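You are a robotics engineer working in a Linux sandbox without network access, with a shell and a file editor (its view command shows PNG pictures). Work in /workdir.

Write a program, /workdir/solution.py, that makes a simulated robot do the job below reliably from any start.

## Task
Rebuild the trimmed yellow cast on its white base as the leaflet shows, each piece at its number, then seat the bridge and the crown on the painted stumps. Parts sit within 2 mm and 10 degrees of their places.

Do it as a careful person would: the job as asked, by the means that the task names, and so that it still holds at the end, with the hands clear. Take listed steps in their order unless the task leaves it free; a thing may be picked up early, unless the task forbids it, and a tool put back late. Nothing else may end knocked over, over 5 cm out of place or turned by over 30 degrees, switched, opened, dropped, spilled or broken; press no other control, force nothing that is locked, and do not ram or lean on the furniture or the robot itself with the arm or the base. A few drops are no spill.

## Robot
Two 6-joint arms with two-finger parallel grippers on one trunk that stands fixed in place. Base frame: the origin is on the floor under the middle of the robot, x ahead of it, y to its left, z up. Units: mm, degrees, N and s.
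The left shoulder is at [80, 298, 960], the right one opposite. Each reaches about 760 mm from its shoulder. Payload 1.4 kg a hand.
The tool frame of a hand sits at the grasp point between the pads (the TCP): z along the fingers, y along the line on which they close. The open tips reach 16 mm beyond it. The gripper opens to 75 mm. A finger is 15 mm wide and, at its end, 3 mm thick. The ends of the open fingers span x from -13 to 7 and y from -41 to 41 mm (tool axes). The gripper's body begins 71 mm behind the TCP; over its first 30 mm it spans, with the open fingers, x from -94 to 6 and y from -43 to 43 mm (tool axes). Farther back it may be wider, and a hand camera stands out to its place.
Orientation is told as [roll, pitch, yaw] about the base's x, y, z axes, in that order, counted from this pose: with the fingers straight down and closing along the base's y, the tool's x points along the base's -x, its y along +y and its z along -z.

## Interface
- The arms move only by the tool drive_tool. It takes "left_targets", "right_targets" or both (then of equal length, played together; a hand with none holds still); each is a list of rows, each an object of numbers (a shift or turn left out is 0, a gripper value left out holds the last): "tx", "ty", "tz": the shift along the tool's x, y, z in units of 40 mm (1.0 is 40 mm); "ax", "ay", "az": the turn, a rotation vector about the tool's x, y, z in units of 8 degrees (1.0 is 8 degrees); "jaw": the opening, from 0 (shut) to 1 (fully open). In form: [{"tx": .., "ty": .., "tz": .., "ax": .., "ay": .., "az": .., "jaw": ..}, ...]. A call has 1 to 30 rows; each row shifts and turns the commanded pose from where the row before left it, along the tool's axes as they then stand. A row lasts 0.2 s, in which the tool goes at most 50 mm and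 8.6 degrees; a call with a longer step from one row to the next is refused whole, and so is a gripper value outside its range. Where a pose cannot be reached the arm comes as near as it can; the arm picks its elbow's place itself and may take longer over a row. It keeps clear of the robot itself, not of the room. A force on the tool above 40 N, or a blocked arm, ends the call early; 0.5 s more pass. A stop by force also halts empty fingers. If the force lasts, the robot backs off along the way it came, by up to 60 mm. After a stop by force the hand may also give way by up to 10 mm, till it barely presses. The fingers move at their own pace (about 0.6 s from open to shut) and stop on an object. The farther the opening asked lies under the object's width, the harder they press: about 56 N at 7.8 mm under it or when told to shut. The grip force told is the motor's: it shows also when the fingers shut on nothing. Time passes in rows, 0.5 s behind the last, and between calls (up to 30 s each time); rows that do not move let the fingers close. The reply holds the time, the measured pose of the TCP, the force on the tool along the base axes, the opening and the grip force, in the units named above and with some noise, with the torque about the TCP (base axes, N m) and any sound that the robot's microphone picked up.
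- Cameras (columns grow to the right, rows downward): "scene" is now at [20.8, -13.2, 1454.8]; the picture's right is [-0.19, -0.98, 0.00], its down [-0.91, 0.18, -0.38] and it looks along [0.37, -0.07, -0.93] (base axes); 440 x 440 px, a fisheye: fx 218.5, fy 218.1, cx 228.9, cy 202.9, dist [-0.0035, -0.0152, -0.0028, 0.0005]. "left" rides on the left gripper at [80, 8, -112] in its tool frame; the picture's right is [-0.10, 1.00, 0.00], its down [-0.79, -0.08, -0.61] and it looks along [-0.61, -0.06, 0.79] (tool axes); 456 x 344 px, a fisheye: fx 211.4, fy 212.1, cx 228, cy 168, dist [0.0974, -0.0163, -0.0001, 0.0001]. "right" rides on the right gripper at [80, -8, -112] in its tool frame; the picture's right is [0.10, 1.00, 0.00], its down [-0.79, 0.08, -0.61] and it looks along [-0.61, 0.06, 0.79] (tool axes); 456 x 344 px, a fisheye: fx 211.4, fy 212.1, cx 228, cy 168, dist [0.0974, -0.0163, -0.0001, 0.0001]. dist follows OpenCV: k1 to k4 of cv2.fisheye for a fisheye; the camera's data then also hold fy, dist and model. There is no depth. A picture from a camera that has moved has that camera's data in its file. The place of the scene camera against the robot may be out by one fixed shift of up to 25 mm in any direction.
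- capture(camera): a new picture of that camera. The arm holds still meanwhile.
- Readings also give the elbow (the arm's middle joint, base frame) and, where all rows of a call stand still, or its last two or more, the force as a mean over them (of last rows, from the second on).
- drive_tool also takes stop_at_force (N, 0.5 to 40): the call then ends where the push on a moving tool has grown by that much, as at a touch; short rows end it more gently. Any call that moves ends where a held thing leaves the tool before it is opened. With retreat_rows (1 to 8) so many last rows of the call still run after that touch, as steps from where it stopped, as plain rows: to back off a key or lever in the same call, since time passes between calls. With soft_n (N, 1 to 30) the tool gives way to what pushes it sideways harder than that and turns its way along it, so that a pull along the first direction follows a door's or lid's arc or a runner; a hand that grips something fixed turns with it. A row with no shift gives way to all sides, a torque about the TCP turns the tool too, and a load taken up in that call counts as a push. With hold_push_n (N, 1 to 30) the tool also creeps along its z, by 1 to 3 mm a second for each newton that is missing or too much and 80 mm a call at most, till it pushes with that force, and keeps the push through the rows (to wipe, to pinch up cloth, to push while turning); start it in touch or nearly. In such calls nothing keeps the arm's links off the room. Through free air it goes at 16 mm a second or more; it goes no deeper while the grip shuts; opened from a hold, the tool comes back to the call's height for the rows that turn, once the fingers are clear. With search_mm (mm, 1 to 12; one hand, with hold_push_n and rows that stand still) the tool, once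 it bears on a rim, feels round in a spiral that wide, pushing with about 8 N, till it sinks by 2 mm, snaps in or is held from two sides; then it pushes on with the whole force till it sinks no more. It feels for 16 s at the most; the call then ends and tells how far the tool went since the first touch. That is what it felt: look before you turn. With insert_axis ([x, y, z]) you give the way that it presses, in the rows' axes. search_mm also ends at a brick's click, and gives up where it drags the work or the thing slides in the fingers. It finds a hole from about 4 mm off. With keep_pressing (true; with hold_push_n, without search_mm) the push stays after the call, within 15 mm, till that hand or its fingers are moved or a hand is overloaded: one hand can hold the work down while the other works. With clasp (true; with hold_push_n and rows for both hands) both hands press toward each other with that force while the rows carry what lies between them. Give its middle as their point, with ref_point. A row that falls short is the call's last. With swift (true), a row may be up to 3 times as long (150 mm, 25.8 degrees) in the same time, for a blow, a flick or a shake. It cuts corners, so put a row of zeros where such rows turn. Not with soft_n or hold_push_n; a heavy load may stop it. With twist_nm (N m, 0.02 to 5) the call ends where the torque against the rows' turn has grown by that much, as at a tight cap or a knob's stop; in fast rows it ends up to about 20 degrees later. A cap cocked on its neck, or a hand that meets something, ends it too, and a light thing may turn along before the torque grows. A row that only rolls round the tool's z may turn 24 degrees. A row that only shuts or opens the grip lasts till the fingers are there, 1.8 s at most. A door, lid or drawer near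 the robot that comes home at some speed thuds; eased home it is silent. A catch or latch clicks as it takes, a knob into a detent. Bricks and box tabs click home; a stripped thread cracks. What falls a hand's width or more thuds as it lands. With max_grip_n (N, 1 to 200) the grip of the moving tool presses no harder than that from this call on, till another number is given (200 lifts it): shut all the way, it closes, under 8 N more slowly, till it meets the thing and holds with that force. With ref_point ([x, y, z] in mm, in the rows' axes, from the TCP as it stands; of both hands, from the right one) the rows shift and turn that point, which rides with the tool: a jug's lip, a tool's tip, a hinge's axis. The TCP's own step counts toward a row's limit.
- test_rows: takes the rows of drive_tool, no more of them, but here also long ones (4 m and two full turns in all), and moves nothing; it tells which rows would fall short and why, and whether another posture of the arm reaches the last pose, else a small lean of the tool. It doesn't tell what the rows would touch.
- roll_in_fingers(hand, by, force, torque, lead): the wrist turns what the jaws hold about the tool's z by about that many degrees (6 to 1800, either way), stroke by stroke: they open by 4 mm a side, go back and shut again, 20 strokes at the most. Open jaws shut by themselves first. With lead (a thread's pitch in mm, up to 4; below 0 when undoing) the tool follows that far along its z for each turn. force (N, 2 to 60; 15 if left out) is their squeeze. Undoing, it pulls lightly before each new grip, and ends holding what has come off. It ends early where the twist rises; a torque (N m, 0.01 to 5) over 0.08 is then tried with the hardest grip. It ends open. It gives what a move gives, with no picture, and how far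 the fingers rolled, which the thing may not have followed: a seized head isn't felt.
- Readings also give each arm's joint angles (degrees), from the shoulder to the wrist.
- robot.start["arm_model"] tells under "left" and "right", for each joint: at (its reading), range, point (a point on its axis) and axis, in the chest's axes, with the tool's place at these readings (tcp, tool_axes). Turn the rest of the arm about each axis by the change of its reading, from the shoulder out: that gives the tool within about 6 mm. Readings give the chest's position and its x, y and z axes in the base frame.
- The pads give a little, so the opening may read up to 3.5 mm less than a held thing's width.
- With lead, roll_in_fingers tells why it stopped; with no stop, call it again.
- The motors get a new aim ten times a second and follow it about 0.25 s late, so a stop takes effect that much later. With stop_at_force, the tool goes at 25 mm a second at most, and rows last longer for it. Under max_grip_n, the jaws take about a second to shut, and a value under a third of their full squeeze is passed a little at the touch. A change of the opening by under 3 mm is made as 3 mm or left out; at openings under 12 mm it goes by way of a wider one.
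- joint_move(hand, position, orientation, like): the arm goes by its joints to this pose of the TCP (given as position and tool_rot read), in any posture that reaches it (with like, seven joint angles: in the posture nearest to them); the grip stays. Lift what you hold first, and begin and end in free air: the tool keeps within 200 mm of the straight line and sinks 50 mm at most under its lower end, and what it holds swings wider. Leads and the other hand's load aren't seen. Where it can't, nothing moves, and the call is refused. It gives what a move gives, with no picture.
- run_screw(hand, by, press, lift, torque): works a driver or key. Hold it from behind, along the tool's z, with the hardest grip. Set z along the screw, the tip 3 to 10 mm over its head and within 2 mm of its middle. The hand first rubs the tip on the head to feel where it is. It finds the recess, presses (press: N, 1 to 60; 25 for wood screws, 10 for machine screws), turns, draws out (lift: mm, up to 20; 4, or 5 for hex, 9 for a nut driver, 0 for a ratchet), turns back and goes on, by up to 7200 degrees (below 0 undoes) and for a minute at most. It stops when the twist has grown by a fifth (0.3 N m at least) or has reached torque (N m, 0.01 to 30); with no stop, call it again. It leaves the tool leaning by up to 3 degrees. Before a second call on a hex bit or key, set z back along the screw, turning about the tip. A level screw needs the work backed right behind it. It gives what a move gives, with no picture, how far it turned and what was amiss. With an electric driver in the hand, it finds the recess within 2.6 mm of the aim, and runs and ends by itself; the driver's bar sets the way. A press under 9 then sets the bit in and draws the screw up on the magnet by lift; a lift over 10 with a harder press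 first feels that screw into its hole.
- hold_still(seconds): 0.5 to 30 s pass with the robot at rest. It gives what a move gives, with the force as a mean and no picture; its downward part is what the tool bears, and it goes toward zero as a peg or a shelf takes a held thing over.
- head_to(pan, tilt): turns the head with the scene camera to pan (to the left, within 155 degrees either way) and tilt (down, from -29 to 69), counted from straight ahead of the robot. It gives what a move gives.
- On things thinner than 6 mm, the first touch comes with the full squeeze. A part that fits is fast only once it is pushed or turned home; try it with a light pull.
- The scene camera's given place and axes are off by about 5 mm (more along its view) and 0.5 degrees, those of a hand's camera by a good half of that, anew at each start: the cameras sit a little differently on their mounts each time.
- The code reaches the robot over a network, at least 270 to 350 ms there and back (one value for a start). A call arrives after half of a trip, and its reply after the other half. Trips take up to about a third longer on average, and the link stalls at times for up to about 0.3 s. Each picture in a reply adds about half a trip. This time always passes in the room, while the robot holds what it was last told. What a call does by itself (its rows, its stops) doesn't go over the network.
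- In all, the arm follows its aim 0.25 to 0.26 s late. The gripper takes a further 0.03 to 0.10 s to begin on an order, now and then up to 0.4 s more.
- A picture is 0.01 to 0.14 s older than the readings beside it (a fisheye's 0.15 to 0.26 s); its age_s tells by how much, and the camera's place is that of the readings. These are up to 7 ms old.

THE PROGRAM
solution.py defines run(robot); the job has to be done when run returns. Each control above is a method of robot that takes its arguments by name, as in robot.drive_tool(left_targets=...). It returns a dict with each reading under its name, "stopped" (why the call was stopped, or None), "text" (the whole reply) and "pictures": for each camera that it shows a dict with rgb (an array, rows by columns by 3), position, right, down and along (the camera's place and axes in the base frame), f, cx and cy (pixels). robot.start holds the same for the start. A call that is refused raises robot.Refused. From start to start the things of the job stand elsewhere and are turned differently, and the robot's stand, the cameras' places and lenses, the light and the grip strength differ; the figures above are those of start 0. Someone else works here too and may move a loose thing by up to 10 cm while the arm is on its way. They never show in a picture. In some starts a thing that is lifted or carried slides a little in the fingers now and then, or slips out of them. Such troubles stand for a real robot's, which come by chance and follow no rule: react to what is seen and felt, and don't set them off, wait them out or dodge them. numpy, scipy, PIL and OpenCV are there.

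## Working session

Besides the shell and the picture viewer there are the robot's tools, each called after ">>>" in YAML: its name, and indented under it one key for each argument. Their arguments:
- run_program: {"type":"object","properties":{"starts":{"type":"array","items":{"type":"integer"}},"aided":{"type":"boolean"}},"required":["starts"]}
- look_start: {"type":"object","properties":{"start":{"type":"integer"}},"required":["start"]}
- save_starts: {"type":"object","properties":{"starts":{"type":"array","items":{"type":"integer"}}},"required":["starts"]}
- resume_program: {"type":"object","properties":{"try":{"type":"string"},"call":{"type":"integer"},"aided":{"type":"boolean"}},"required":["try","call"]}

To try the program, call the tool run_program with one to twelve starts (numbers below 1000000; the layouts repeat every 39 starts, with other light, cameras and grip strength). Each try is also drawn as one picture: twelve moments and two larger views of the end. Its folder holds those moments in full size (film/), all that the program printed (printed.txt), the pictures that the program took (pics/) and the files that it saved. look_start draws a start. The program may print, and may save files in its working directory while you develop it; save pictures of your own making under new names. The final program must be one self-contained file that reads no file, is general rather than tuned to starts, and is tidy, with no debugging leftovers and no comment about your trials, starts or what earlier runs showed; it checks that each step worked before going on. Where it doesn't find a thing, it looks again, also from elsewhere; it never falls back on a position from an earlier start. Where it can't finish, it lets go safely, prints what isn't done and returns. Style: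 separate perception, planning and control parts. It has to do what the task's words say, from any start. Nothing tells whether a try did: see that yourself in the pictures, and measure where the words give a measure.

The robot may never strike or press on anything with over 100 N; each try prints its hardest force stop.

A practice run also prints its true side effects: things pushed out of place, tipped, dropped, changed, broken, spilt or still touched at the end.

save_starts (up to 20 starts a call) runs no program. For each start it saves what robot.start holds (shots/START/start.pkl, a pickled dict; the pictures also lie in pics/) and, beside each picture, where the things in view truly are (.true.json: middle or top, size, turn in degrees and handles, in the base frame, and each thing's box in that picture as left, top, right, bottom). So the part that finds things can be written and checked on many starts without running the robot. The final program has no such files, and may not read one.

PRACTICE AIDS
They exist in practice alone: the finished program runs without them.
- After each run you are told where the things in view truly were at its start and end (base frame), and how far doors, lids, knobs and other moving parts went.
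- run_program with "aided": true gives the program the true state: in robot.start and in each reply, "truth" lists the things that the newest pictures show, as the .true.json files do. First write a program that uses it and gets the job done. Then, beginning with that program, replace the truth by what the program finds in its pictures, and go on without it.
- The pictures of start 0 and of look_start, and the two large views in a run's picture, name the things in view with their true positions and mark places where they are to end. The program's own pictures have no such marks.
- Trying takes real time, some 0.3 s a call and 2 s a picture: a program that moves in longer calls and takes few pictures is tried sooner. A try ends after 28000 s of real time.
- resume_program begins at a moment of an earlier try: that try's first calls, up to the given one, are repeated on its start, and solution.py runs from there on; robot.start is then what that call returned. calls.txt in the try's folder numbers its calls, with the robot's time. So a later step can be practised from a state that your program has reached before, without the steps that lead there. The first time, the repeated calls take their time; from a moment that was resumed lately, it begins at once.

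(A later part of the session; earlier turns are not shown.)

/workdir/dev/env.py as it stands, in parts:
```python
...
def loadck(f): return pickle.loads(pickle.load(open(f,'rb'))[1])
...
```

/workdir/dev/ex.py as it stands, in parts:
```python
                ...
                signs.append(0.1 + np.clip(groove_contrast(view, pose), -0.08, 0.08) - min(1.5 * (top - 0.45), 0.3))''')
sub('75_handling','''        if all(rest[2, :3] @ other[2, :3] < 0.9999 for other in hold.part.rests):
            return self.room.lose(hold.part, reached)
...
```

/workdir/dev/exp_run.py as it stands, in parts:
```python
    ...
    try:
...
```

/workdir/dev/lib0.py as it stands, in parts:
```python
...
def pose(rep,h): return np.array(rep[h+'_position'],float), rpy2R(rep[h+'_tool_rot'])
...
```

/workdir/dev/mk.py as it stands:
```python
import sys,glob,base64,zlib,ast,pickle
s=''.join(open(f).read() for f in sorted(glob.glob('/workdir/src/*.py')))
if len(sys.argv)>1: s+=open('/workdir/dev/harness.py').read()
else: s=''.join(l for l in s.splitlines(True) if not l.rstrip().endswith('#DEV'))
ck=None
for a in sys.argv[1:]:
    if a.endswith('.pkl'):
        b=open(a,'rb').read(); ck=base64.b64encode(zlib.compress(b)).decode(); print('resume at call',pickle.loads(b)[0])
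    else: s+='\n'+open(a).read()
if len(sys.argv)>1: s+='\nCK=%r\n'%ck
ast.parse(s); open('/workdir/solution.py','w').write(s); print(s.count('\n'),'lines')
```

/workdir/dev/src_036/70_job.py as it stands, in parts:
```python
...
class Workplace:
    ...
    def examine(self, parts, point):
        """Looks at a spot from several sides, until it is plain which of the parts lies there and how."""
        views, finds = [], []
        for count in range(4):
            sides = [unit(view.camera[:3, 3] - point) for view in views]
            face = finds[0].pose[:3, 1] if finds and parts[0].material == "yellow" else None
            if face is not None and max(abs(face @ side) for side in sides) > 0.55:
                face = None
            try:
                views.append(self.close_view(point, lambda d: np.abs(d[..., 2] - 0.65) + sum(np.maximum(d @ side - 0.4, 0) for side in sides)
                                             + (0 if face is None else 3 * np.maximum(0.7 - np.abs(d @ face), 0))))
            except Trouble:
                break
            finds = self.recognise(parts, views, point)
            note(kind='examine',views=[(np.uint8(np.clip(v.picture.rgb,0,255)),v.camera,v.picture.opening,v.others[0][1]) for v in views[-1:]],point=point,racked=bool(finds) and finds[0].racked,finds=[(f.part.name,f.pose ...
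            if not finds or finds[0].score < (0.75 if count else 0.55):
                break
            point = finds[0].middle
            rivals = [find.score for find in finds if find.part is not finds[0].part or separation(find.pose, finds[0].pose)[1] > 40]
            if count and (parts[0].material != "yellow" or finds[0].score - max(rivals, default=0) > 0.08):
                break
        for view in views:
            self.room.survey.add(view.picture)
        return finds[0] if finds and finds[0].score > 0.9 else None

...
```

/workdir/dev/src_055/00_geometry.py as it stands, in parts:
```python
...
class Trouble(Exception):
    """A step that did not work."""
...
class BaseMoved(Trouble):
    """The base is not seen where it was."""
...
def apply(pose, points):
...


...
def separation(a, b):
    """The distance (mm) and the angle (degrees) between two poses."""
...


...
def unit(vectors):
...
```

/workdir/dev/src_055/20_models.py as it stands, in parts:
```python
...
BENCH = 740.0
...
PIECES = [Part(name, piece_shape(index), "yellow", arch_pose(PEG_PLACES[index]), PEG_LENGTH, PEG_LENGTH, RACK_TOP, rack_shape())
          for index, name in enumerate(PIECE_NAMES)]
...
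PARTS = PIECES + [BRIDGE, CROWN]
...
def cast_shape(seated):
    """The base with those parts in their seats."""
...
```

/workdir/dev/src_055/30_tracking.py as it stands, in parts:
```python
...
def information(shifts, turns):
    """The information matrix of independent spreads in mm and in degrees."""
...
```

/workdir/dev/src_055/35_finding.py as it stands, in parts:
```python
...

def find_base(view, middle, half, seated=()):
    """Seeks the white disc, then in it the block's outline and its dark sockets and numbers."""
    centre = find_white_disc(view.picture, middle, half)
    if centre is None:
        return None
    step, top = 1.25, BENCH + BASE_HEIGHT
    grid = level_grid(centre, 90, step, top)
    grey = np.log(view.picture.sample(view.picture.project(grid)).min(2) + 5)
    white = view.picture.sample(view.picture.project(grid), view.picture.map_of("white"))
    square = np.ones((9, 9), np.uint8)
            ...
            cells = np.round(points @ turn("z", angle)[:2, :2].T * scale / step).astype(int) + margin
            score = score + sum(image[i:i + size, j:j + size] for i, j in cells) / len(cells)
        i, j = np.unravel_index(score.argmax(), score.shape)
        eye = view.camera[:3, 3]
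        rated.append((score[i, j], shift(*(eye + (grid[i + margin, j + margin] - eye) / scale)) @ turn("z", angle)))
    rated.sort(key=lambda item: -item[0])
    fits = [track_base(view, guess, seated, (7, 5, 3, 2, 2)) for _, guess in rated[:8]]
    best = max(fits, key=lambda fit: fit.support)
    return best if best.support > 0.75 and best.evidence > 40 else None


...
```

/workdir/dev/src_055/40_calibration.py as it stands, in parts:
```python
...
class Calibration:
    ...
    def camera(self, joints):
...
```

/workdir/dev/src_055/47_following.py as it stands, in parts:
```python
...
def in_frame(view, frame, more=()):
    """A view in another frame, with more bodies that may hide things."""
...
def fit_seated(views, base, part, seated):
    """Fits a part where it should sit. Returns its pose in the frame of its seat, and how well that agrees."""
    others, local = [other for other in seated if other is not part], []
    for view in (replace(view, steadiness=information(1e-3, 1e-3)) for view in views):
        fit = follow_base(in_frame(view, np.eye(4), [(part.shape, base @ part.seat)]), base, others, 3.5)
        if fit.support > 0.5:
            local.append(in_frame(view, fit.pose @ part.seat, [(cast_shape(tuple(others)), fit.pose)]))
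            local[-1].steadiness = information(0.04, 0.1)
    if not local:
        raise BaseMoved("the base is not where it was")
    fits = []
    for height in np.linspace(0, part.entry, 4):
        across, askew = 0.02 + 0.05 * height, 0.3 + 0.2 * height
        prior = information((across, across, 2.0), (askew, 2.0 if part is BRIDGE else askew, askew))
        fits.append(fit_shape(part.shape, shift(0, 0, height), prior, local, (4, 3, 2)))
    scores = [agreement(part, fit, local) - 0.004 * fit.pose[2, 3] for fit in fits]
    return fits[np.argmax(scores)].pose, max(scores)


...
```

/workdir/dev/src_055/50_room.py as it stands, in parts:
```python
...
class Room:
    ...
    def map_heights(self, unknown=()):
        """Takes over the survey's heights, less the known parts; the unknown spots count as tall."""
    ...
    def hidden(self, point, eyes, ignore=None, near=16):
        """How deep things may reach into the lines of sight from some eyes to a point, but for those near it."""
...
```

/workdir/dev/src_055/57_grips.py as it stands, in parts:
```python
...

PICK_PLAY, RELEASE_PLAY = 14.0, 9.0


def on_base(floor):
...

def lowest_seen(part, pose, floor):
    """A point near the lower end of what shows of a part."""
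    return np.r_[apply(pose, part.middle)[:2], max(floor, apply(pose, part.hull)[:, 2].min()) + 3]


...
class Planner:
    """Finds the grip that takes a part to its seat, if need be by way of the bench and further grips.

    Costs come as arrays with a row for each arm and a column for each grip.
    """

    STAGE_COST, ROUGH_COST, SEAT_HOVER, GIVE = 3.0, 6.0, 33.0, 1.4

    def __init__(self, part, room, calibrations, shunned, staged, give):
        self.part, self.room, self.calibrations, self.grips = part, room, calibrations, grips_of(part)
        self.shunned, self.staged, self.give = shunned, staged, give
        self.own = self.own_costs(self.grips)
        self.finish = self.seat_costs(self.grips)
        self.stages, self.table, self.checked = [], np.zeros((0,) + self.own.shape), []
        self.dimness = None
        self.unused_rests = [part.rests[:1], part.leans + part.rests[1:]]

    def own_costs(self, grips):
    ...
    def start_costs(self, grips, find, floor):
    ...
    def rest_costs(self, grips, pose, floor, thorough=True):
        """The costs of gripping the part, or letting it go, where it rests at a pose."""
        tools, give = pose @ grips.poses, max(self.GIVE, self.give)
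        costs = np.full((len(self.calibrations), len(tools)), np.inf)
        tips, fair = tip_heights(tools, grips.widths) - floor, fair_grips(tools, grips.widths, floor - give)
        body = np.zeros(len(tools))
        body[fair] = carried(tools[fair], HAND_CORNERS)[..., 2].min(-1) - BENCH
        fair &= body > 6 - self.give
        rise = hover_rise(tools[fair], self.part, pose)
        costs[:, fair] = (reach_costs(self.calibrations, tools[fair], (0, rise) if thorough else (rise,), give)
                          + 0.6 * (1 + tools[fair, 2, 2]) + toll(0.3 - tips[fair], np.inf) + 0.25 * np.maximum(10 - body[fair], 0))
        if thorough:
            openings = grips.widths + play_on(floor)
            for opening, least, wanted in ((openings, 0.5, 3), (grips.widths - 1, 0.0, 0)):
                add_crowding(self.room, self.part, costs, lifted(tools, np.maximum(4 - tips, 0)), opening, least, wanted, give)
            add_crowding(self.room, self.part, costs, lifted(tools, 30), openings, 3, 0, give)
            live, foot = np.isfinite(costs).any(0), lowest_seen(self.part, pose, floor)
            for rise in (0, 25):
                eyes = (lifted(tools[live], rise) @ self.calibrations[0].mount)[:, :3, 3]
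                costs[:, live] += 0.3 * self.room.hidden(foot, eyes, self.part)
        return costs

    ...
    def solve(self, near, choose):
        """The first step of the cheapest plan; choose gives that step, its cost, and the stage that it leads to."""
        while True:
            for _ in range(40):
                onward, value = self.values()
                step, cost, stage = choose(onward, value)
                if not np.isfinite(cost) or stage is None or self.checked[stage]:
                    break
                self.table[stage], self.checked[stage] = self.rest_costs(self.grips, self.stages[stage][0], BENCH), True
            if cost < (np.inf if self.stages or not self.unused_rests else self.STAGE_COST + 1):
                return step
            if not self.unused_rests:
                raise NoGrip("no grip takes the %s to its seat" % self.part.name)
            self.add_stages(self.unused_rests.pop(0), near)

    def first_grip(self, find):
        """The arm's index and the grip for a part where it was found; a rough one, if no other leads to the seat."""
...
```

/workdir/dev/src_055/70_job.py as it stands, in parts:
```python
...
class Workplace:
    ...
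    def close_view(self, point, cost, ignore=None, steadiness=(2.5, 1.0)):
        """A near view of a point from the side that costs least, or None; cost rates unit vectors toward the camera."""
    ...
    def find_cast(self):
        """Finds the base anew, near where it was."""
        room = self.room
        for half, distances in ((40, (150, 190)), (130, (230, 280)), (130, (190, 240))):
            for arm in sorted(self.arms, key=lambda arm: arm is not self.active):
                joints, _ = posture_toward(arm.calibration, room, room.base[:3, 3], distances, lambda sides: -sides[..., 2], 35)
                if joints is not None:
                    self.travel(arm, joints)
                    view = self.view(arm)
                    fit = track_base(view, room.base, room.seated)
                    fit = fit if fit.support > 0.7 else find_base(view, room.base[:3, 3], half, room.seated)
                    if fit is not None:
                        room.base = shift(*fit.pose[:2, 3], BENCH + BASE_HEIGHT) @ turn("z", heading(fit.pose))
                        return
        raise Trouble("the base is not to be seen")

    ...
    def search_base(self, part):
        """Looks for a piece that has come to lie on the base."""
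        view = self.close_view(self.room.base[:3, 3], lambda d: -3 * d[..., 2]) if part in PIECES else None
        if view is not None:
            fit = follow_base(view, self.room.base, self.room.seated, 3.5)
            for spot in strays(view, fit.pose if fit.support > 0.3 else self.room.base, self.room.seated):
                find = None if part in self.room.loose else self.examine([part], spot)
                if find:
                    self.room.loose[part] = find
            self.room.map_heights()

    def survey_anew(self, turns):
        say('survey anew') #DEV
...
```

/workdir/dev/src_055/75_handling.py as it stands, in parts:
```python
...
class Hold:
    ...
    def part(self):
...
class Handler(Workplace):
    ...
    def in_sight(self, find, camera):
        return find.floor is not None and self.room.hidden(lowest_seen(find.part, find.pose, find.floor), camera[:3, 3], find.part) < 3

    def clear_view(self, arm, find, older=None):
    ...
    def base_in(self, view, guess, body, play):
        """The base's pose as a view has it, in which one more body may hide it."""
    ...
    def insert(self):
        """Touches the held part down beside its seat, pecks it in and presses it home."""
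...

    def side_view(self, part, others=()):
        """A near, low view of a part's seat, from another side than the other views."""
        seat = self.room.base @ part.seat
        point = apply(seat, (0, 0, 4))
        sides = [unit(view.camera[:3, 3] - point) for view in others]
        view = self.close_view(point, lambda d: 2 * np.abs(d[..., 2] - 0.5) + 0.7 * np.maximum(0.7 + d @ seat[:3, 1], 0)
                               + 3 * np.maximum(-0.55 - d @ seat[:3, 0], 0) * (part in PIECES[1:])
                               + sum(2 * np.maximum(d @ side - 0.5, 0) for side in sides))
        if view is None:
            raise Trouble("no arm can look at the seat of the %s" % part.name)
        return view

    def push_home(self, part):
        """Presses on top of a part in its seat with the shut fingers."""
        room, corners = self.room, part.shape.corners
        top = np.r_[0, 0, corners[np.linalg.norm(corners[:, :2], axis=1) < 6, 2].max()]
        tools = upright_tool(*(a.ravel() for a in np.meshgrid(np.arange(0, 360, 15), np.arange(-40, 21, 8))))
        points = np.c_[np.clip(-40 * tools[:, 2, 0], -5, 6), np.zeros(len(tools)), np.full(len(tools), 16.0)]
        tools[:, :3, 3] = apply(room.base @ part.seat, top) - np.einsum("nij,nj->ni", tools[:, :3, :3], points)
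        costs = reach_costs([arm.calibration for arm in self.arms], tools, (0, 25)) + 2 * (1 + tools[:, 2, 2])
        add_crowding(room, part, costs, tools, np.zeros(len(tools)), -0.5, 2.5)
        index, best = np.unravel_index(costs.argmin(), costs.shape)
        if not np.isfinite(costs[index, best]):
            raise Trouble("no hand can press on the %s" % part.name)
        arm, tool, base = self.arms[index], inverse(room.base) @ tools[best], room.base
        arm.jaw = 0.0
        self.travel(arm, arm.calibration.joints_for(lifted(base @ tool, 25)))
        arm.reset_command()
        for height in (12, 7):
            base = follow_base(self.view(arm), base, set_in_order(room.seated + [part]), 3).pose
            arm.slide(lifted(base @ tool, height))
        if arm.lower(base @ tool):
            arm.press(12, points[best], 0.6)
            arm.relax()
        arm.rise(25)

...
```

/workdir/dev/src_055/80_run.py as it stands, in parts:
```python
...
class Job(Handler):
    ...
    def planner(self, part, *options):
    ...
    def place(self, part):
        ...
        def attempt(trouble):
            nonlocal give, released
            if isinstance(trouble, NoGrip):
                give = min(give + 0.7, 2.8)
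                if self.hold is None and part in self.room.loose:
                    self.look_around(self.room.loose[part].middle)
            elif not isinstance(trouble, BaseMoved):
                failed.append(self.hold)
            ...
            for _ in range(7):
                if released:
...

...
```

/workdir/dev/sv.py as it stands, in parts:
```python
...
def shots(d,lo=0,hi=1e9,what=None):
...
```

View /workdir/dev/a.png

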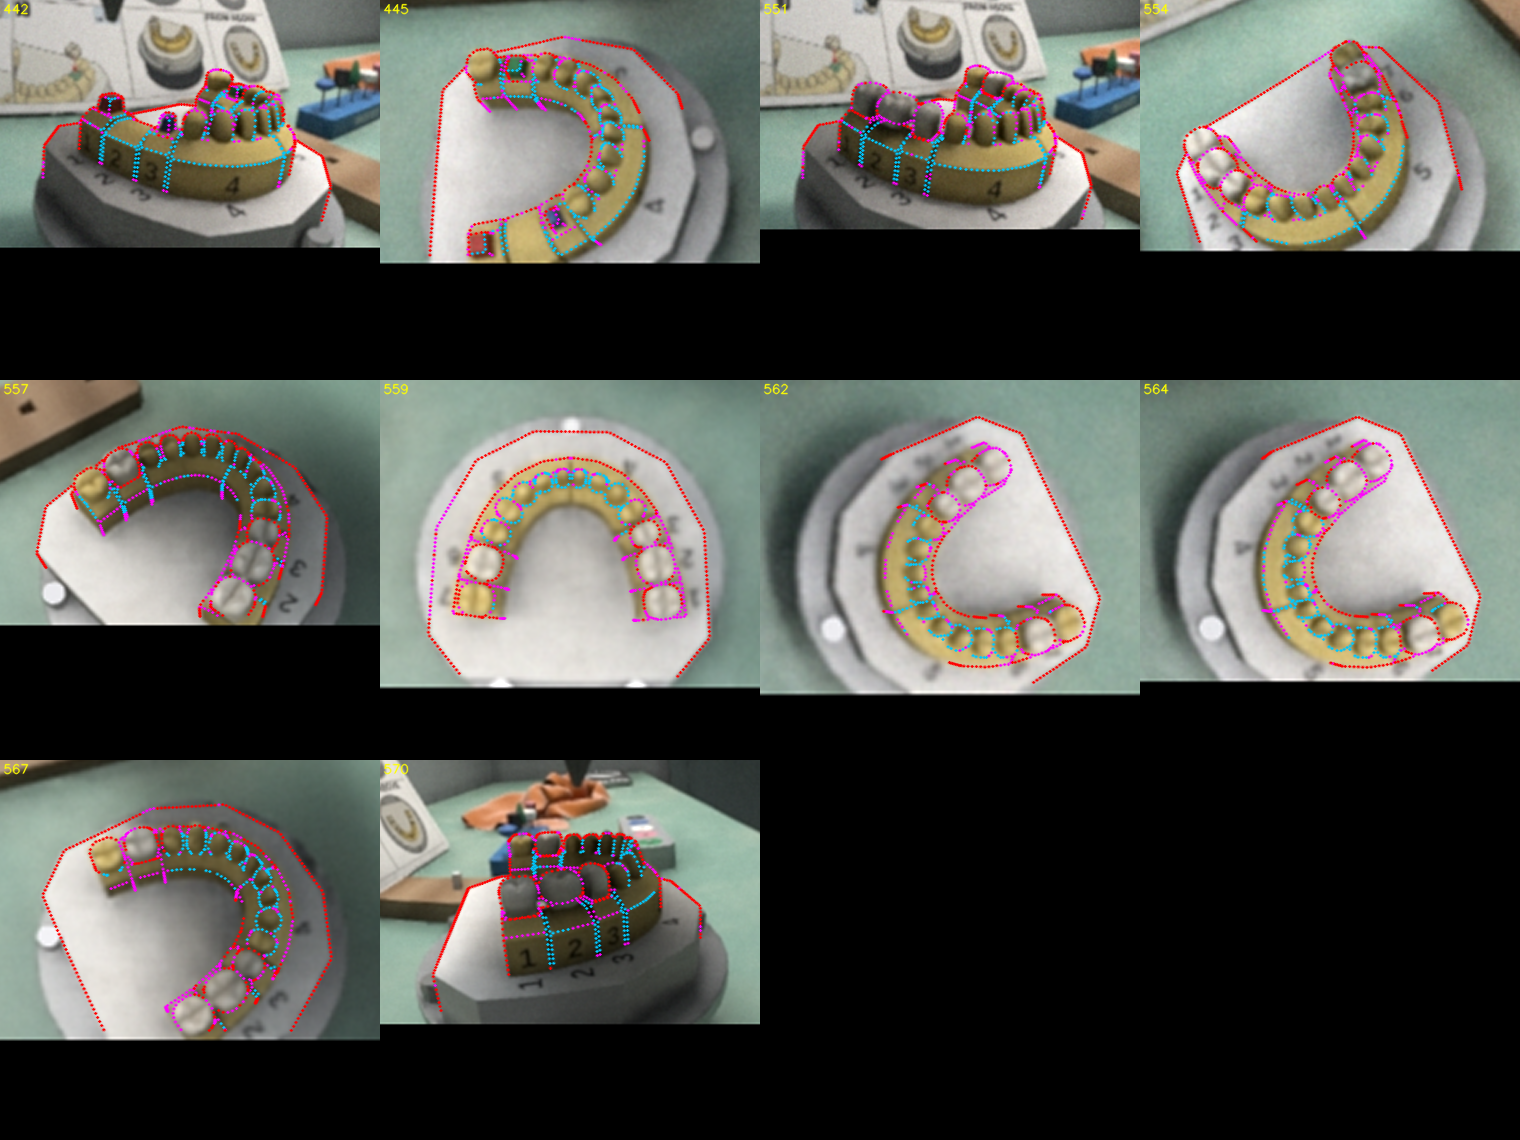

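```bash
cd /workdir && cat > /tmp/e.py <<'E'
import sys; sys.path.insert(0,'dev'); from ed import *
sub('35_finding','''def find_base(view, middle, half, seated=()):
''','''def shows_base(fit, seated):
    """Whether a fit is beyond doubt. The small edges of the seated parts show less well than those of the bare base."""
    return fit.support > 0.75 - 0.025 * len(seated) and fit.evidence > 40


def find_base(view, middle, half, seated=()):
''','''    return best if best.support > 0.75 and best.evidence > 40 else None
''','''    return best if shows_base(best, seated) else None
''')
sub('70_job','''fit = fit if fit.support > 0.7 else find_base''','''fit = fit if shows_base(fit, room.seated) else find_base''')
sub('47_following','''        if fit.support > 0.5:
            local.append(in_frame(view, fit.pose @ part.seat, [(cast_shape(tuple(others)), fit.pose)]))
            local[-1].steadiness = information(0.04, 0.1)
    if not local:
        raise BaseMoved("the base is not where it was")
''','''        local.append(in_frame(view, fit.pose @ part.seat, [(cast_shape(tuple(others)), fit.pose)]))
        local[-1].steadiness = information(0.04, 0.1)
''')
cut('75_handling','''    def side_view(self, part, others=()):''','''    def push_home(self, part):''','''    def side_view(self, part, others=()):
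        """A near, low view of a part's seat in which the base shows well, from another side than the other views."""
        room, seat = self.room, self.room.base @ part.seat
        point, others = apply(seat, (0, 0, 4)), list(others)
        for _ in range(3):
            sides = [unit(view.camera[:3, 3] - point) for view in others]
            view = self.close_view(point, lambda d: 2 * np.abs(d[..., 2] - 0.5) + 0.7 * np.maximum(0.7 + d @ seat[:3, 1], 0)
                                   + 3 * np.maximum(-0.55 - d @ seat[:3, 0], 0) * (part in PIECES[1:])
                                   + sum(2 * np.maximum(d @ side - 0.5, 0) for side in sides), None, (1e-3, 1e-3))
            if view is None:
                raise Trouble("no arm can look at the seat of the %s" % part.name)
            with contextlib.suppress(BaseMoved):
                self.base_in(view, room.base, (part.shape, seat), 3.5)
                return view
            others.append(view)
        raise BaseMoved("the base is not where it was")

''')
sub('47_following','''    for view in (replace(view, steadiness=information(1e-3, 1e-3)) for view in views):
''','''    for view in views:
''')
sub('57_grips','''def lowest_seen(part, pose, floor):
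    """A point near the lower end of what shows of a part."""
    return np.r_[apply(pose, part.middle)[:2], max(floor, apply(pose, part.hull)[:, 2].min()) + 3]
''','''def lowest_seen(part, pose, floor, eyes):
    """For each of some eyes, a point near the lower and nearer end of what shows of a part."""
    corners, middle = apply(pose, part.hull), apply(pose, part.middle)
    toward = unit((eyes - middle) * [1, 1, 0])
    reach = (toward @ (corners - middle).T).max(-1, keepdims=True)
    return np.r_[middle[:2], max(floor, corners[:, 2].min()) + 3] + toward * np.maximum(reach - 7, 0)
''','''            live, foot = np.isfinite(costs).any(0), lowest_seen(self.part, pose, floor)
''','''            live = np.isfinite(costs).any(0)
''','''self.room.hidden(foot, eyes, self.part)''','''self.room.hidden(lowest_seen(self.part, pose, floor, eyes), eyes, self.part)''',
'''            if cost < (np.inf if self.stages or not self.unused_rests else self.STAGE_COST + 1):
                return step
''','''            PLANS.append((self.part.name, len(self.unused_rests), round(float(cost), 1))) #DEV
            if cost < self.CHEAP_ENOUGH[len(self.unused_rests)]:
                return step
''','''    STAGE_COST, ROUGH_COST, SEAT_HOVER, GIVE = 3.0, 6.0, 33.0, 1.4
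''','''    STAGE_COST, ROUGH_COST, SEAT_HOVER, GIVE = 3.0, 6.0, 33.0, 1.4
    # The cost under which a plan is taken, by the number of groups of rests that have not been thought of yet.
    CHEAP_ENOUGH = (np.inf, 13.0, STAGE_COST + 1)
''','''PICK_PLAY, RELEASE_PLAY = 14.0, 9.0
''','''PICK_PLAY, RELEASE_PLAY = 14.0, 9.0
PLANS = [] #DEV
''')
sub('75_handling','''        return find.floor is not None and self.room.hidden(lowest_seen(find.part, find.pose, find.floor), camera[:3, 3], find.part) < 3
''','''        eye = camera[:3, 3]
        return find.floor is not None and self.room.hidden(lowest_seen(find.part, find.pose, find.floor, eye), eye, find.part) < 3
''')
E
python /tmp/e.py; grep -n "shunned\|failed" src/80_run.py; cat > dev/t_plan.py <<'E'
# plan costs at the checkpoints of runs
exec(open("dev/env.py").read())
for d in sys.argv[1:]:
    row=d[-7:]
    for k in range(9):
        try: w,=loadck('runs/%s/ck_%d.pkl'%(d,k))
        except Exception: continue
        P=PARTS[k]
        if P not in w.room.loose: continue
        del PLANS[:]; i,g=w.planner(P,[],[],0).first_grip(w.room.loose[P])
        row+=' %s%s'%(P.name[:3],[c for _,_,c in PLANS])
    print(row,flush=True)
E
(python dev/t_plan.py 058_start78 058_start79 058_start81 058_start85 > /tmp/a.txt & python dev/t_plan.py 058_start86 058_start90 058_start91 058_start93 > /tmp/b.txt; wait); cat /tmp/a.txt /tmp/b.txt | sed 's/, /,/g'
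```

```text
84:        shunned, staged, failed, give, released = [], [], [], 0.0, False
93:                failed.append(self.hold)
94:            stuck = isinstance(trouble, Stuck) or sum(hold is self.hold for hold in failed) > 1
106:                planner = self.planner(part, shunned, staged, give)
109:                    shunned.append((index, grip.poses))
start78 red[0.3] gap[0.6] blu[1.2] sho[0.2] lon[2.0] gre[0.9] mol[inf,12.2] bri[0.0] cro[2.8]
start79 red[inf,3.8] gap[] blu[1.6] sho[0.9] lon[inf,5.0] gre[] mol[inf,inf,12.3] bri[0.3] cro[inf,3.8]
start81 red[1.0] gap[2.7] blu[inf,5.2] sho[1.7] lon[4.4,4.4] gre[inf,5.8] mol[inf,16.6,16.6] bri[1.7] cro[inf,6.7]
start85 red[2.1] gap[8.7,5.8] blu[inf,5.8] sho[3.4] lon[3.1] gre[2.6] mol[inf,inf,14.4] bri[inf,5.6] cro[6.8,6.8]
start86 red[0.7] gap[inf,5.1] blu[2.0] sho[inf,4.7] lon[inf,5.7] gre[0.6] mol[inf,10.1] bri[inf,4.4] cro[10.7,5.7]
start90 red[inf,3.8] gap[inf,5.2] blu[1.5] sho[0.2] lon[1.3] gre[1.3] mol[] bri[0.4] cro[1.1]
start91 red[0.1] gap[0.5] blu[0.9] sho[0.9] lon[1.9] gre[1.9] mol[inf,10.3]
start93 red[5.4,5.1] gap[inf,5.1] blu[1.1] sho[1.1] lon[3.0] gre[1.4] mol[inf,inf,12.6] bri[inf,3.4] cro[inf,5.5]
```

```bash
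cd /workdir && cat > /tmp/e.py <<'E'
import sys; sys.path.insert(0,'dev'); from ed import *
sub('80_run','''        shunned, staged, failed, give, released = [], [], [], 0.0, False
''','''        shunned, staged, failed, give, released, tried = [], [], [], 0.0, False, None
''','''            nonlocal give, released
''','''            nonlocal give, released, tried
''','''                if find:
                    index, grip = planner.first_grip(find)
                    shunned.append((index, grip.poses))
''','''                if find:
                    index, grip = planner.first_grip(find)
                    shunned.append((index, grip.poses))
                    tried = find
''','''                planner = self.planner(part, shunned, staged, give)
''','''                if find and tried and np.all(np.less(separation(find.pose, tried.pose), (12, 20))):
                    shunned.append(shunned[-1])
                planner = self.planner(part, shunned, staged, give)
''')
E
python /tmp/e.py; grep -h "pick gap\|pick green\|put " runs/058_start79/say.txt | head -12 | cut -c1-120; grep -h -A1 "pick mol" runs/058_start90/say.txt | cut -c1-120;  cat > dev/t_x.py <<'E'
exec(open("dev/sv.py").read().split("if sys.argv")[0])
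E=[e for e in shots('runs/058_start91',560,1000,['sight']) if e['first']]
w,=loadck('runs/058_start91/ck_6.pkl'); f=E[-1]['guess']; P=f.part; room=w.room; room.loose[P]=f; room.map_heights()
sh=[]
for it in range(6):
    del PLANS[:]
    pl=w.planner(P,sh,[],0); st=pl.start_costs(pl.grips,f,BENCH); i,g=pl.first_grip(f); T=f.pose@g.poses; sh+=[(i,g.poses)]*2
    eye=(T@w.arms[i].calibration.mount)[:3,3]
    print(i,g.rough,'tilt %.0f yaw %.0f'%(np.degrees(np.arcsin(T[2,0])),np.degrees(np.arctan2(T[1,0],T[0,0]))),st.min(1).round(1),PLANS,'hid',room.hidden(lowest_seen(P,f.pose,BENCH,eye),eye,P))
for d,k in (('79',1),('79',5),('90',6)):
    w,=loadck('runs/058_start%s/ck_%d.pkl'%(d,k)); P=PARTS[k]; f=w.room.loose[P]; pl=w.planner(P,[],[],0); print(d,P.name,f.middle,f.sure,f.score,pl.start_costs(pl.grips,f,f.floor).min(1))
E
python dev/t_x.py
```

```text
129 put 0 [0. 0.] 1 [1. -0.9 2.1 -0.4 -0.4 -0.1] 1.0
189 pick gap piece left R tilt -34  off 0.7 tries 1 [-0. 0.4 -1.2] w 15.1 13.6 13.3 F 24.9 sc 1.24 sank [0.5 -0.8 0.8]
200 put 57 [0.8 -0.2] 2 [-0.4 -2.5 5.6 0.1 -0. -1.] 0.2
239 pick gap piece right  tilt -45  off -0.8 tries 3 [0.1 1.2 -0.4] w 14.0 13.6 13.0 F 23.0 sc 1.14 sank [1.2 -0.1 0.5]
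250 put 0 [0. 0.] 2 [2.4 -0.3 1.2 -0.1 -0.1 0.1] 0.3
269 pick gap piece right  tilt -7  off 0.8 tries 0 [-1.3 -0.2 0.6] w 14.0 13.6 12.8 F 24.9 sc 1.33 sank [0. 0. 0.2]
395 put 2 [0. -0.] 1 [-1.3 -0. 1.4 -0.1 0.1 0.1] -0.3
459 pick green die right R tilt -35  off 0.7 tries 1 [0.5 -1. -1.2] w 17.3 16.5 16.2 F 24.5 sc 1.37 sank [1. 0.3 2.1]
469 put 49 [0.6 -0.4] 1 [0.4 0.7 0.2 0.1 -0.1 -0.2] 0.0
504 pick green die right  tilt 0  off 0.5 tries 1 [0.1 0.5 0.7] w 14.0 13.6 13.3 F 21.4 sc 1.37 sank [-0.1 -0. 0.3]
515 put 90 [1. -0.1] 2 [-1.6 -0.2 1.8 0.1 -0. -0.7] -0.6
534 pick green die left  tilt -45  off 5.3 tries 0 [0.9 -1.1 0.4] w 14.0 13.3 13.0 F 21.2 sc 1.01 sank [-0.2 -0. 0.]
422 pick molar piece right R tilt -29  off 0.7 tries 0 [0. -0.3 0.4] w 31.0 30.9 30.2 F 25.8 sc 1.52 sank [0.1 -0.2 0.]
432 put 85 [-0.5 -0.8] 1 [3.1 1. 1.9 0.2 0.1 0.] -0.1
477 pick molar piece right  tilt -46  off 1.1 tries 4 [0. 0.1 0.2] w 9.9 9.4 9.0 F 23.8 sc 1.15 sank [-0.1 0.1 0.1]
487 put 0 [0. 0.] 1 [5.5 -0.1 1.1 0.1 -0.1 -0.3] -1.0
--
522 pick molar piece right  tilt 38  off 2.2 tries 0 [1.2 0.5 0.7] w 9.7 9.4 8.8 F 23.3 sc 1.10 sank [0.2 -0. 0.3]
532 put 0 [0. 0.] 1 [2.8 1.2 3.3 0.2 -0.6 0.] -1.0
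552 pick molar piece right  tilt -24  off 1.3 tries 1 [-0.1 0.2 0.4] w 14.0 13.6 13.0 F 26.1 sc 1.30 sank [0.4 0.1 -0.1]
570 in  [2.4 -3.6 8.9] [0.2 -0.7 7.1] P[0.4 -0.3 -1.1] P[0.4 -0.3 -1.2] aim [0.3 0.1 9.2] h -0.4 [-0.4 0.8 -2.5]
0 False tilt -45 yaw 131 [0.4 9.7] [('molar piece', 2, inf), ('molar piece', 1, 10.7)] hid 3.6556682855788267
0 False tilt -45 yaw 131 [0.8 9.7] [('molar piece', 2, inf), ('molar piece', 1, 12.7)] hid 3.6556682855788267
0 False tilt -7 yaw 128 [1.2 9.7] [('molar piece', 2, inf), ('molar piece', 1, 14.7), ('molar piece', 0, 13.3)] hid 0.0
0 False tilt -45 yaw 131 [3.2 9.7] [('molar piece', 2, inf), ('molar piece', 1, 15.2), ('molar piece', 0, 15.2)] hid 3.6556682855788267
0 False tilt -7 yaw 128 [3.7 9.7] [('molar piece', 2, inf), ('molar piece', 1, 17.2), ('molar piece', 0, 15.8)] hid 0.0
0 False tilt -45 yaw 131 [5.7 9.7] [('molar piece', 2, inf), ('molar piece', 1, 17.6), ('molar piece', 0, 17.6)] hid 3.6556682855788267
79 gap piece [554.89 -21.21 751.12] True 1.1936970714909059 [6.13 7.64]
79 green die [ 652.49 -125.53  753.85] True 1.206585133798362 [inf inf]
90 molar piece [ 611.99 -187.6   744.74] True 1.3044779935447475 [inf inf]
```

```bash
cd /workdir && python dev/mk.py dev/exp_run.py runs/058_start91/ck_6.pkl
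```

```text
resume at call 373
3214 lines
```

>>> resume_program:
  try: "058_start91"
  call: 569
  aided: true

```text
start 91: the program ran to its end; ended at 3795 s after 901 calls; force stops 1, the hardest at 40 N; side effects: none; picture: runs/059_start91/film.png
truly, at the start (base frame, mm): white cast base middle [471.0, 55.0, 767.0], turned -47.0 degrees; red die middle [340.0, 10.0, 754.0], turned 26.0 degrees; gap piece middle [457.0, 157.0, 751.0], turned -105.0 degrees; blue die middle [396.0, -28.0, 754.0], turned 83.0 degrees; short front piece middle [315.0, 129.0, 760.0], turned -49.0 degrees; long front piece middle [492.0, -212.0, 755.0], turned -9.0 degrees; green die middle [358.0, -44.0, 754.0], turned -132.0 degrees; molar piece middle [451.0, -167.0, 745.0], turned 137.0 degrees; porcelain bridge middle [371.0, 180.0, 766.0], turned -49.0 degrees; wooden die rack middle [314.0, 129.0, 753.0], turned -49.0 degrees; bur stand middle [568.0, -165.0, 751.0], turned -45.0 degrees; wooden die rack middle [491.0, -60.0, 753.0], turned -45.0 degrees
truly, at the end (base frame, mm): white cast base middle [470.0, 55.0, 767.0], turned -47.0 degrees; gap piece middle [456.0, 75.0, 795.0], turned -124.0 degrees; blue die middle [452.0, 67.0, 798.0], turned -114.0 degrees; short front piece middle [450.0, 51.0, 799.0], turned -83.0 degrees; long front piece middle [468.0, 35.0, 799.0], turned -1.0 degrees; porcelain bridge middle [457.0, 76.0, 812.0], turned -123.0 degrees; wooden die rack middle [353.0, -86.0, 768.0], turned -50.0 degrees; wooden die rack middle [378.0, -20.0, 753.0], turned -9.0 degrees; bur stand middle [568.0, -165.0, 751.0], turned -45.0 degrees; blue polishing lens middle [615.0, -41.0, 764.0], turned -45.0 degrees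; black sanding drum middle [634.0, -61.0, 767.0], turned -45.0 degrees; green polishing cone middle [653.0, -79.0, 770.0], turned -45.0 degrees; blue drying rack middle [653.0, -80.0, 749.0], turned -45.0 degrees; white felt wheel middle [672.0, -99.0, 763.0], turned -45.0 degrees; pink grinding stone middle [690.0, -118.0, 766.0], turned -45.0 degrees; cast leaflet middle [713.0, 137.0, 873.0], turned -48.0 degrees
Trouble: the molar piece is not where it was
Trouble: the left arm was stopped: stopped in row 1 (left hand): the force on the tool passed its limit at 40 N (the readings are from after the stop); the commanded pose is now the measured one
Trouble: the fingers do not hold the crown as meant
Trouble: the fingers do not hold the crown as meant
Trouble: the fingers do not hold the crown as meant
Trouble: the crown is not where it was
Trouble: the fingers do not hold the crown as meant
Trouble: the base is not where it was
Trouble: the left arm was stopped: stopped in row 9 (left hand): the held thing left the tool; the commanded pose is now the measured one
cture = arm.look()
  File "solution.py", line 2115, in look
    picture = Picture(self.robot.capture(camera=self.hand)["pictures"][self.hand], self.calibration.white)
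                      ~~~~~~~~~~~~~~~~~~^^^^^^^^^^^^^^^^^^
  File "solution.py", line 3169, in call
    if self.n>self.cap: raise RuntimeError('call cap')
                        ^^^^^^^^^^^^^^^^^^^^^^^^^^^^^^
RuntimeError: call cap
```

```bash
cd /workdir; cut -c1-150 runs/059_start91/say.txt | head -60; python dev/t_tr.py 059_start91 370 1300 crown | grep true | cut -c1-120 | head -30
```

```text
379 review long  0.5 0.74
382 check [1.4 -1.2 1.8 1.1] 1.56
384 check [0.5 -0.3 1.3 -0.] 1.51
389
430 survey anew
497 pick molar piece left  tilt -44  off 1.3 tries 0 [-0.4 1. 0.3] w 14.0 13.4 13.0 F 23.9 sc 0.65 sank [-0.2 0.1 -0.1]
508 put 0 [0. 0.] 1 [3. 0.1 4.8 -0.3 -0.1 0.5] 0.1
533 pick molar piece left  tilt 6  off None tries 4 [0.2 -1.9 1.2] w 14.0 13.8 13.3 F 22.0 sc 1.04 sank [0.6 0.2 0.]
555 in  [4.6 -2.3 11.3] [0.8 0.1 4.9] P[1.5 -0.1 2.8] P[0.7 -0. 2.4] P[0.5 -0.2 2.] aim [0.7 -0.1 11.1] h 0.7 [-0.9 1. -0.8]
563 check [-0.3 0.1 0.4 0.4] 1.48
563 CK 7
586 pick bridge left  tilt 0  off 1.8 tries 0 [-0.8 -0.4 0.1] w 10.3 10.2 9.8 F 21.0 sc 1.16 sank [-0.1 0.1 -0.1]
606 in  [0. -1.3 8.9] [-1.2 -1.2 6.2] [-0.4 -0.6 3.4] P[-0.7 -0.2 1.3] P[-0.9 -0.3 1.8] aim [-1.5 0.1 6.4] h 0.2 [0.4 -0.1 -1.8]
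613 check [0.4 -0.5 -0.2 -0.4] 1.13
613 CK 8
633 pick crown left  tilt -23  off 2.8 tries 2 [-0.1 -1.5 0.5] w 10.3 9.4 9.0 F 21.0 sc 1.07 sank [-0.1 -0.1 3.6]
667 in  [-0.7 -3.6 4.3] [-0.5 -1.7 4.6] [-0.5 -0.4 5.1] [-0.1 2.7 5.2] [-1.8 -1.6 4.8] [-0.3 -0.2 4.3] [-0.9 2.1 5.] [-0.7 -1. 4.9] [-0.1 1.4 5.6] [-3
670
678 review long  0.6 0.71
681 check [0.2 0.2 0.5 0.2] 1.51
683 review green -0.2 0.88
685 check [-0.2 0.2 0.3 -0.2] 0.86
687 check [-0.2 0.1 0.4 0.] 0.87
739 miss crown w 10.3 24.0 4.6 5.0
739
792 miss crown w 9.7 6.7 5.1 25.0
792
868 miss crown w 10.3 24.8 5.1 5.0
868
897
969 miss crown w 10.3 7.0 4.3 25.0
969
1025 pick crown left  tilt -23  off 1.2 tries 0 [0.8 1. -0.2] w 10.3 6.6 6.6 F 37.3 sc 0.92 sank [0. -0. 0.3]
1031
1034
1039 review long  0.8 0.75
1042 check [0.5 0.7 0.8 0.4] 1.51
1044 review green -0.2 0.88
1046 check [-0.2 0.3 0.1 -0.2] 0.87
1048 check [-0.2 0.5 0.1 -0.2] 0.87
1144 pick crown right  tilt -28  off 0.0 tries 2 [-1.6 -0.1 0.1] w 9.7 7.2 6.4 F 46.9 sc 1.13 sank [0.7 1.2 0.6]
1154 put 27 [0. 0.5] 1 [12.9 2.2 32.9 -0.2 -0.3 -0.1] -0.5
1203 survey anew
1274 cpu 362 t 3795.0
382     true [518 -33 766] t0 y-45
389     true [518 -33 766] t0 y-45
490     true [518 -33 766] t0 y-45
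514     true [518 -33 766] t0 y-45
518     true [518 -33 766] t0 y-45
616     true [518 -33 766] t0 y-45 | sight [520 -29 770] l0 0.98
731     true [489  40 812] t0 y29 | sight [365 189 763] l86 0.88
856     true [489  40 812] t0 y29 | sight [368 184 762] l89 0.76
897     true [489  40 812] t0 y29 | sight [370 183 759] l0 0.75
956     true [489  40 812] t0 y29 | sight [369 181 755] l87 0.78
1012     true [489  40 812] t0 y29 | sight [368 179 760] l0 1.07
1131     true [489  40 812] t0 y28 | sight [518 -31 759] l95 1.11
```

View /workdir/runs/059_start91/film.png

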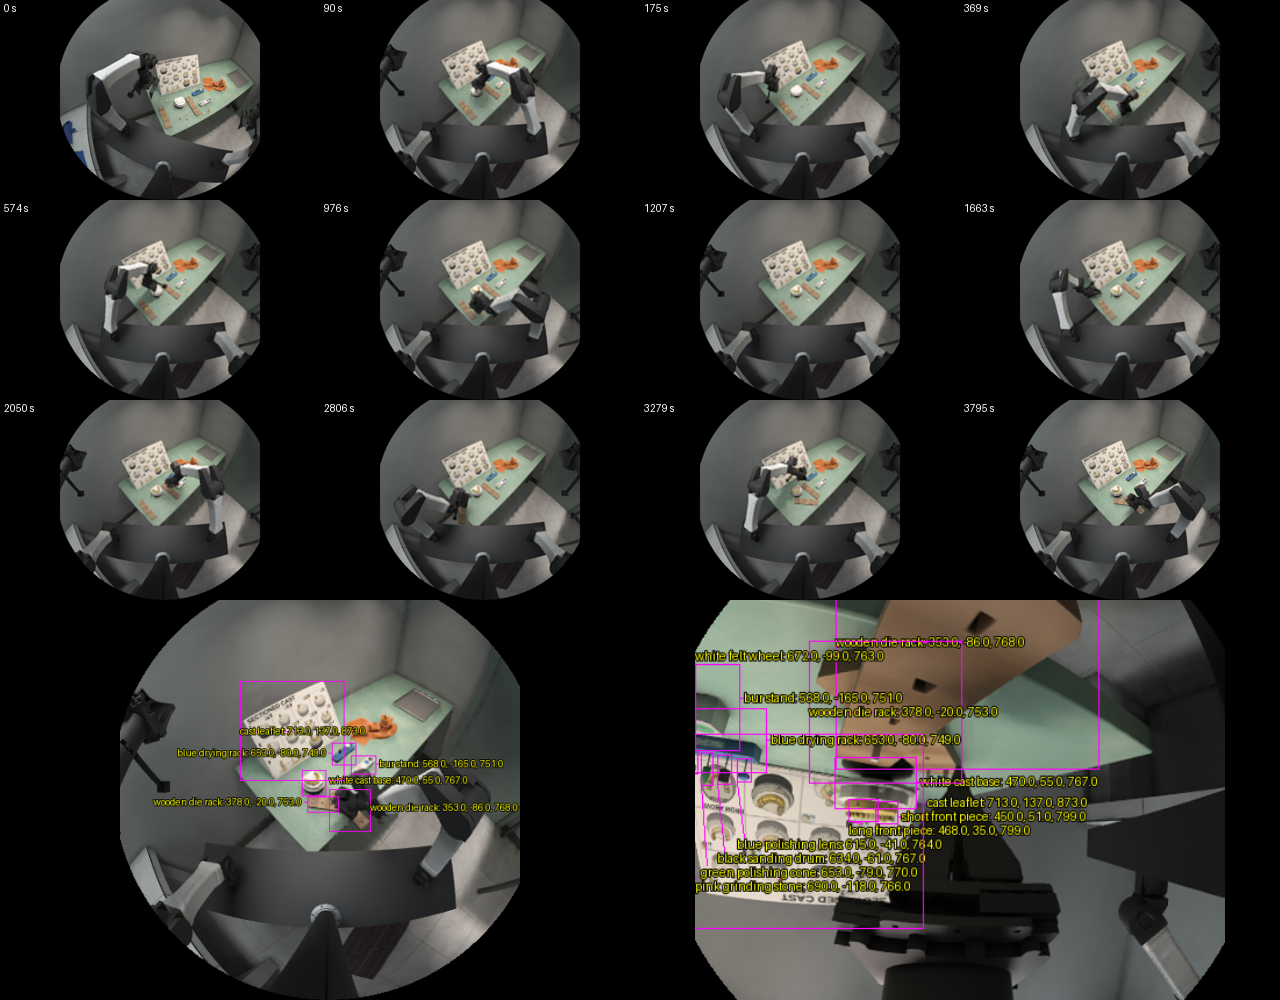

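```bash
cd /workdir && ls dev | head -80 && wc -l src/* && ls runs | tail -15
```

```text
a.png
arm_data.pkl
arm_fit.py
arm_fit2.py
arm_fit3.py
arm_fit4.py
b.png
base_fit.py
base_mean.npy
base_views.pkl
c.png
cal2.pkl
cal2.py
cal3.py
cam006.pkl
crop.py
ed.py
env.py
ex.py
exp_a.py
exp_b.py
exp_c.py
exp_cal.py
exp_d.py
exp_e.py
exp_f.py
exp_fr.py
exp_one.py
exp_rep.py
exp_run.py
exp_s.py
exp_t.py
fit2.py
fit3.py
fit4.py
fit5.py
fit6.py
fr_an.py
harness.py
init_views.pkl
lib0.py
mk.py
mk.sh
mkset.py
mont.py
o1.txt
o2.txt
p1.pkl
p2.pkl
p4.pkl
p5.pkl
p_crown.pkl
p_die.pkl
pm.py
reach.py
res_a.pkl
res_b.pkl
rs.py
s3.pkl
src_036
src_038
src_040
src_041
src_041a
src_043
src_043b
src_048
src_055
sv.py
sv2.py
t.py
t2.py
t_aim.py
t_all.py
t_basin.py
t_cal.py
t_cases.py
t_cast.py
t_chk.py
t_chk2.py
   182 src/00_geometry.py
    83 src/10_kinematics.py
   250 src/20_models.py
   269 src/30_tracking.py
    99 src/35_finding.py
    91 src/40_calibration.py
   351 src/45_survey.py
    76 src/47_following.py
   118 src/50_room.py
    99 src/55_routes.py
   436 src/57_grips.py
   210 src/60_arm.py
   277 src/70_job.py
   444 src/75_handling.py
   168 src/80_run.py
  3153 total
052_start21
053_start21
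054_start21
055_start23
056_start27
057_start28
058_start78
058_start79
058_start81
058_start85
058_start86
058_start90
058_start91
058_start93
059_start91
```

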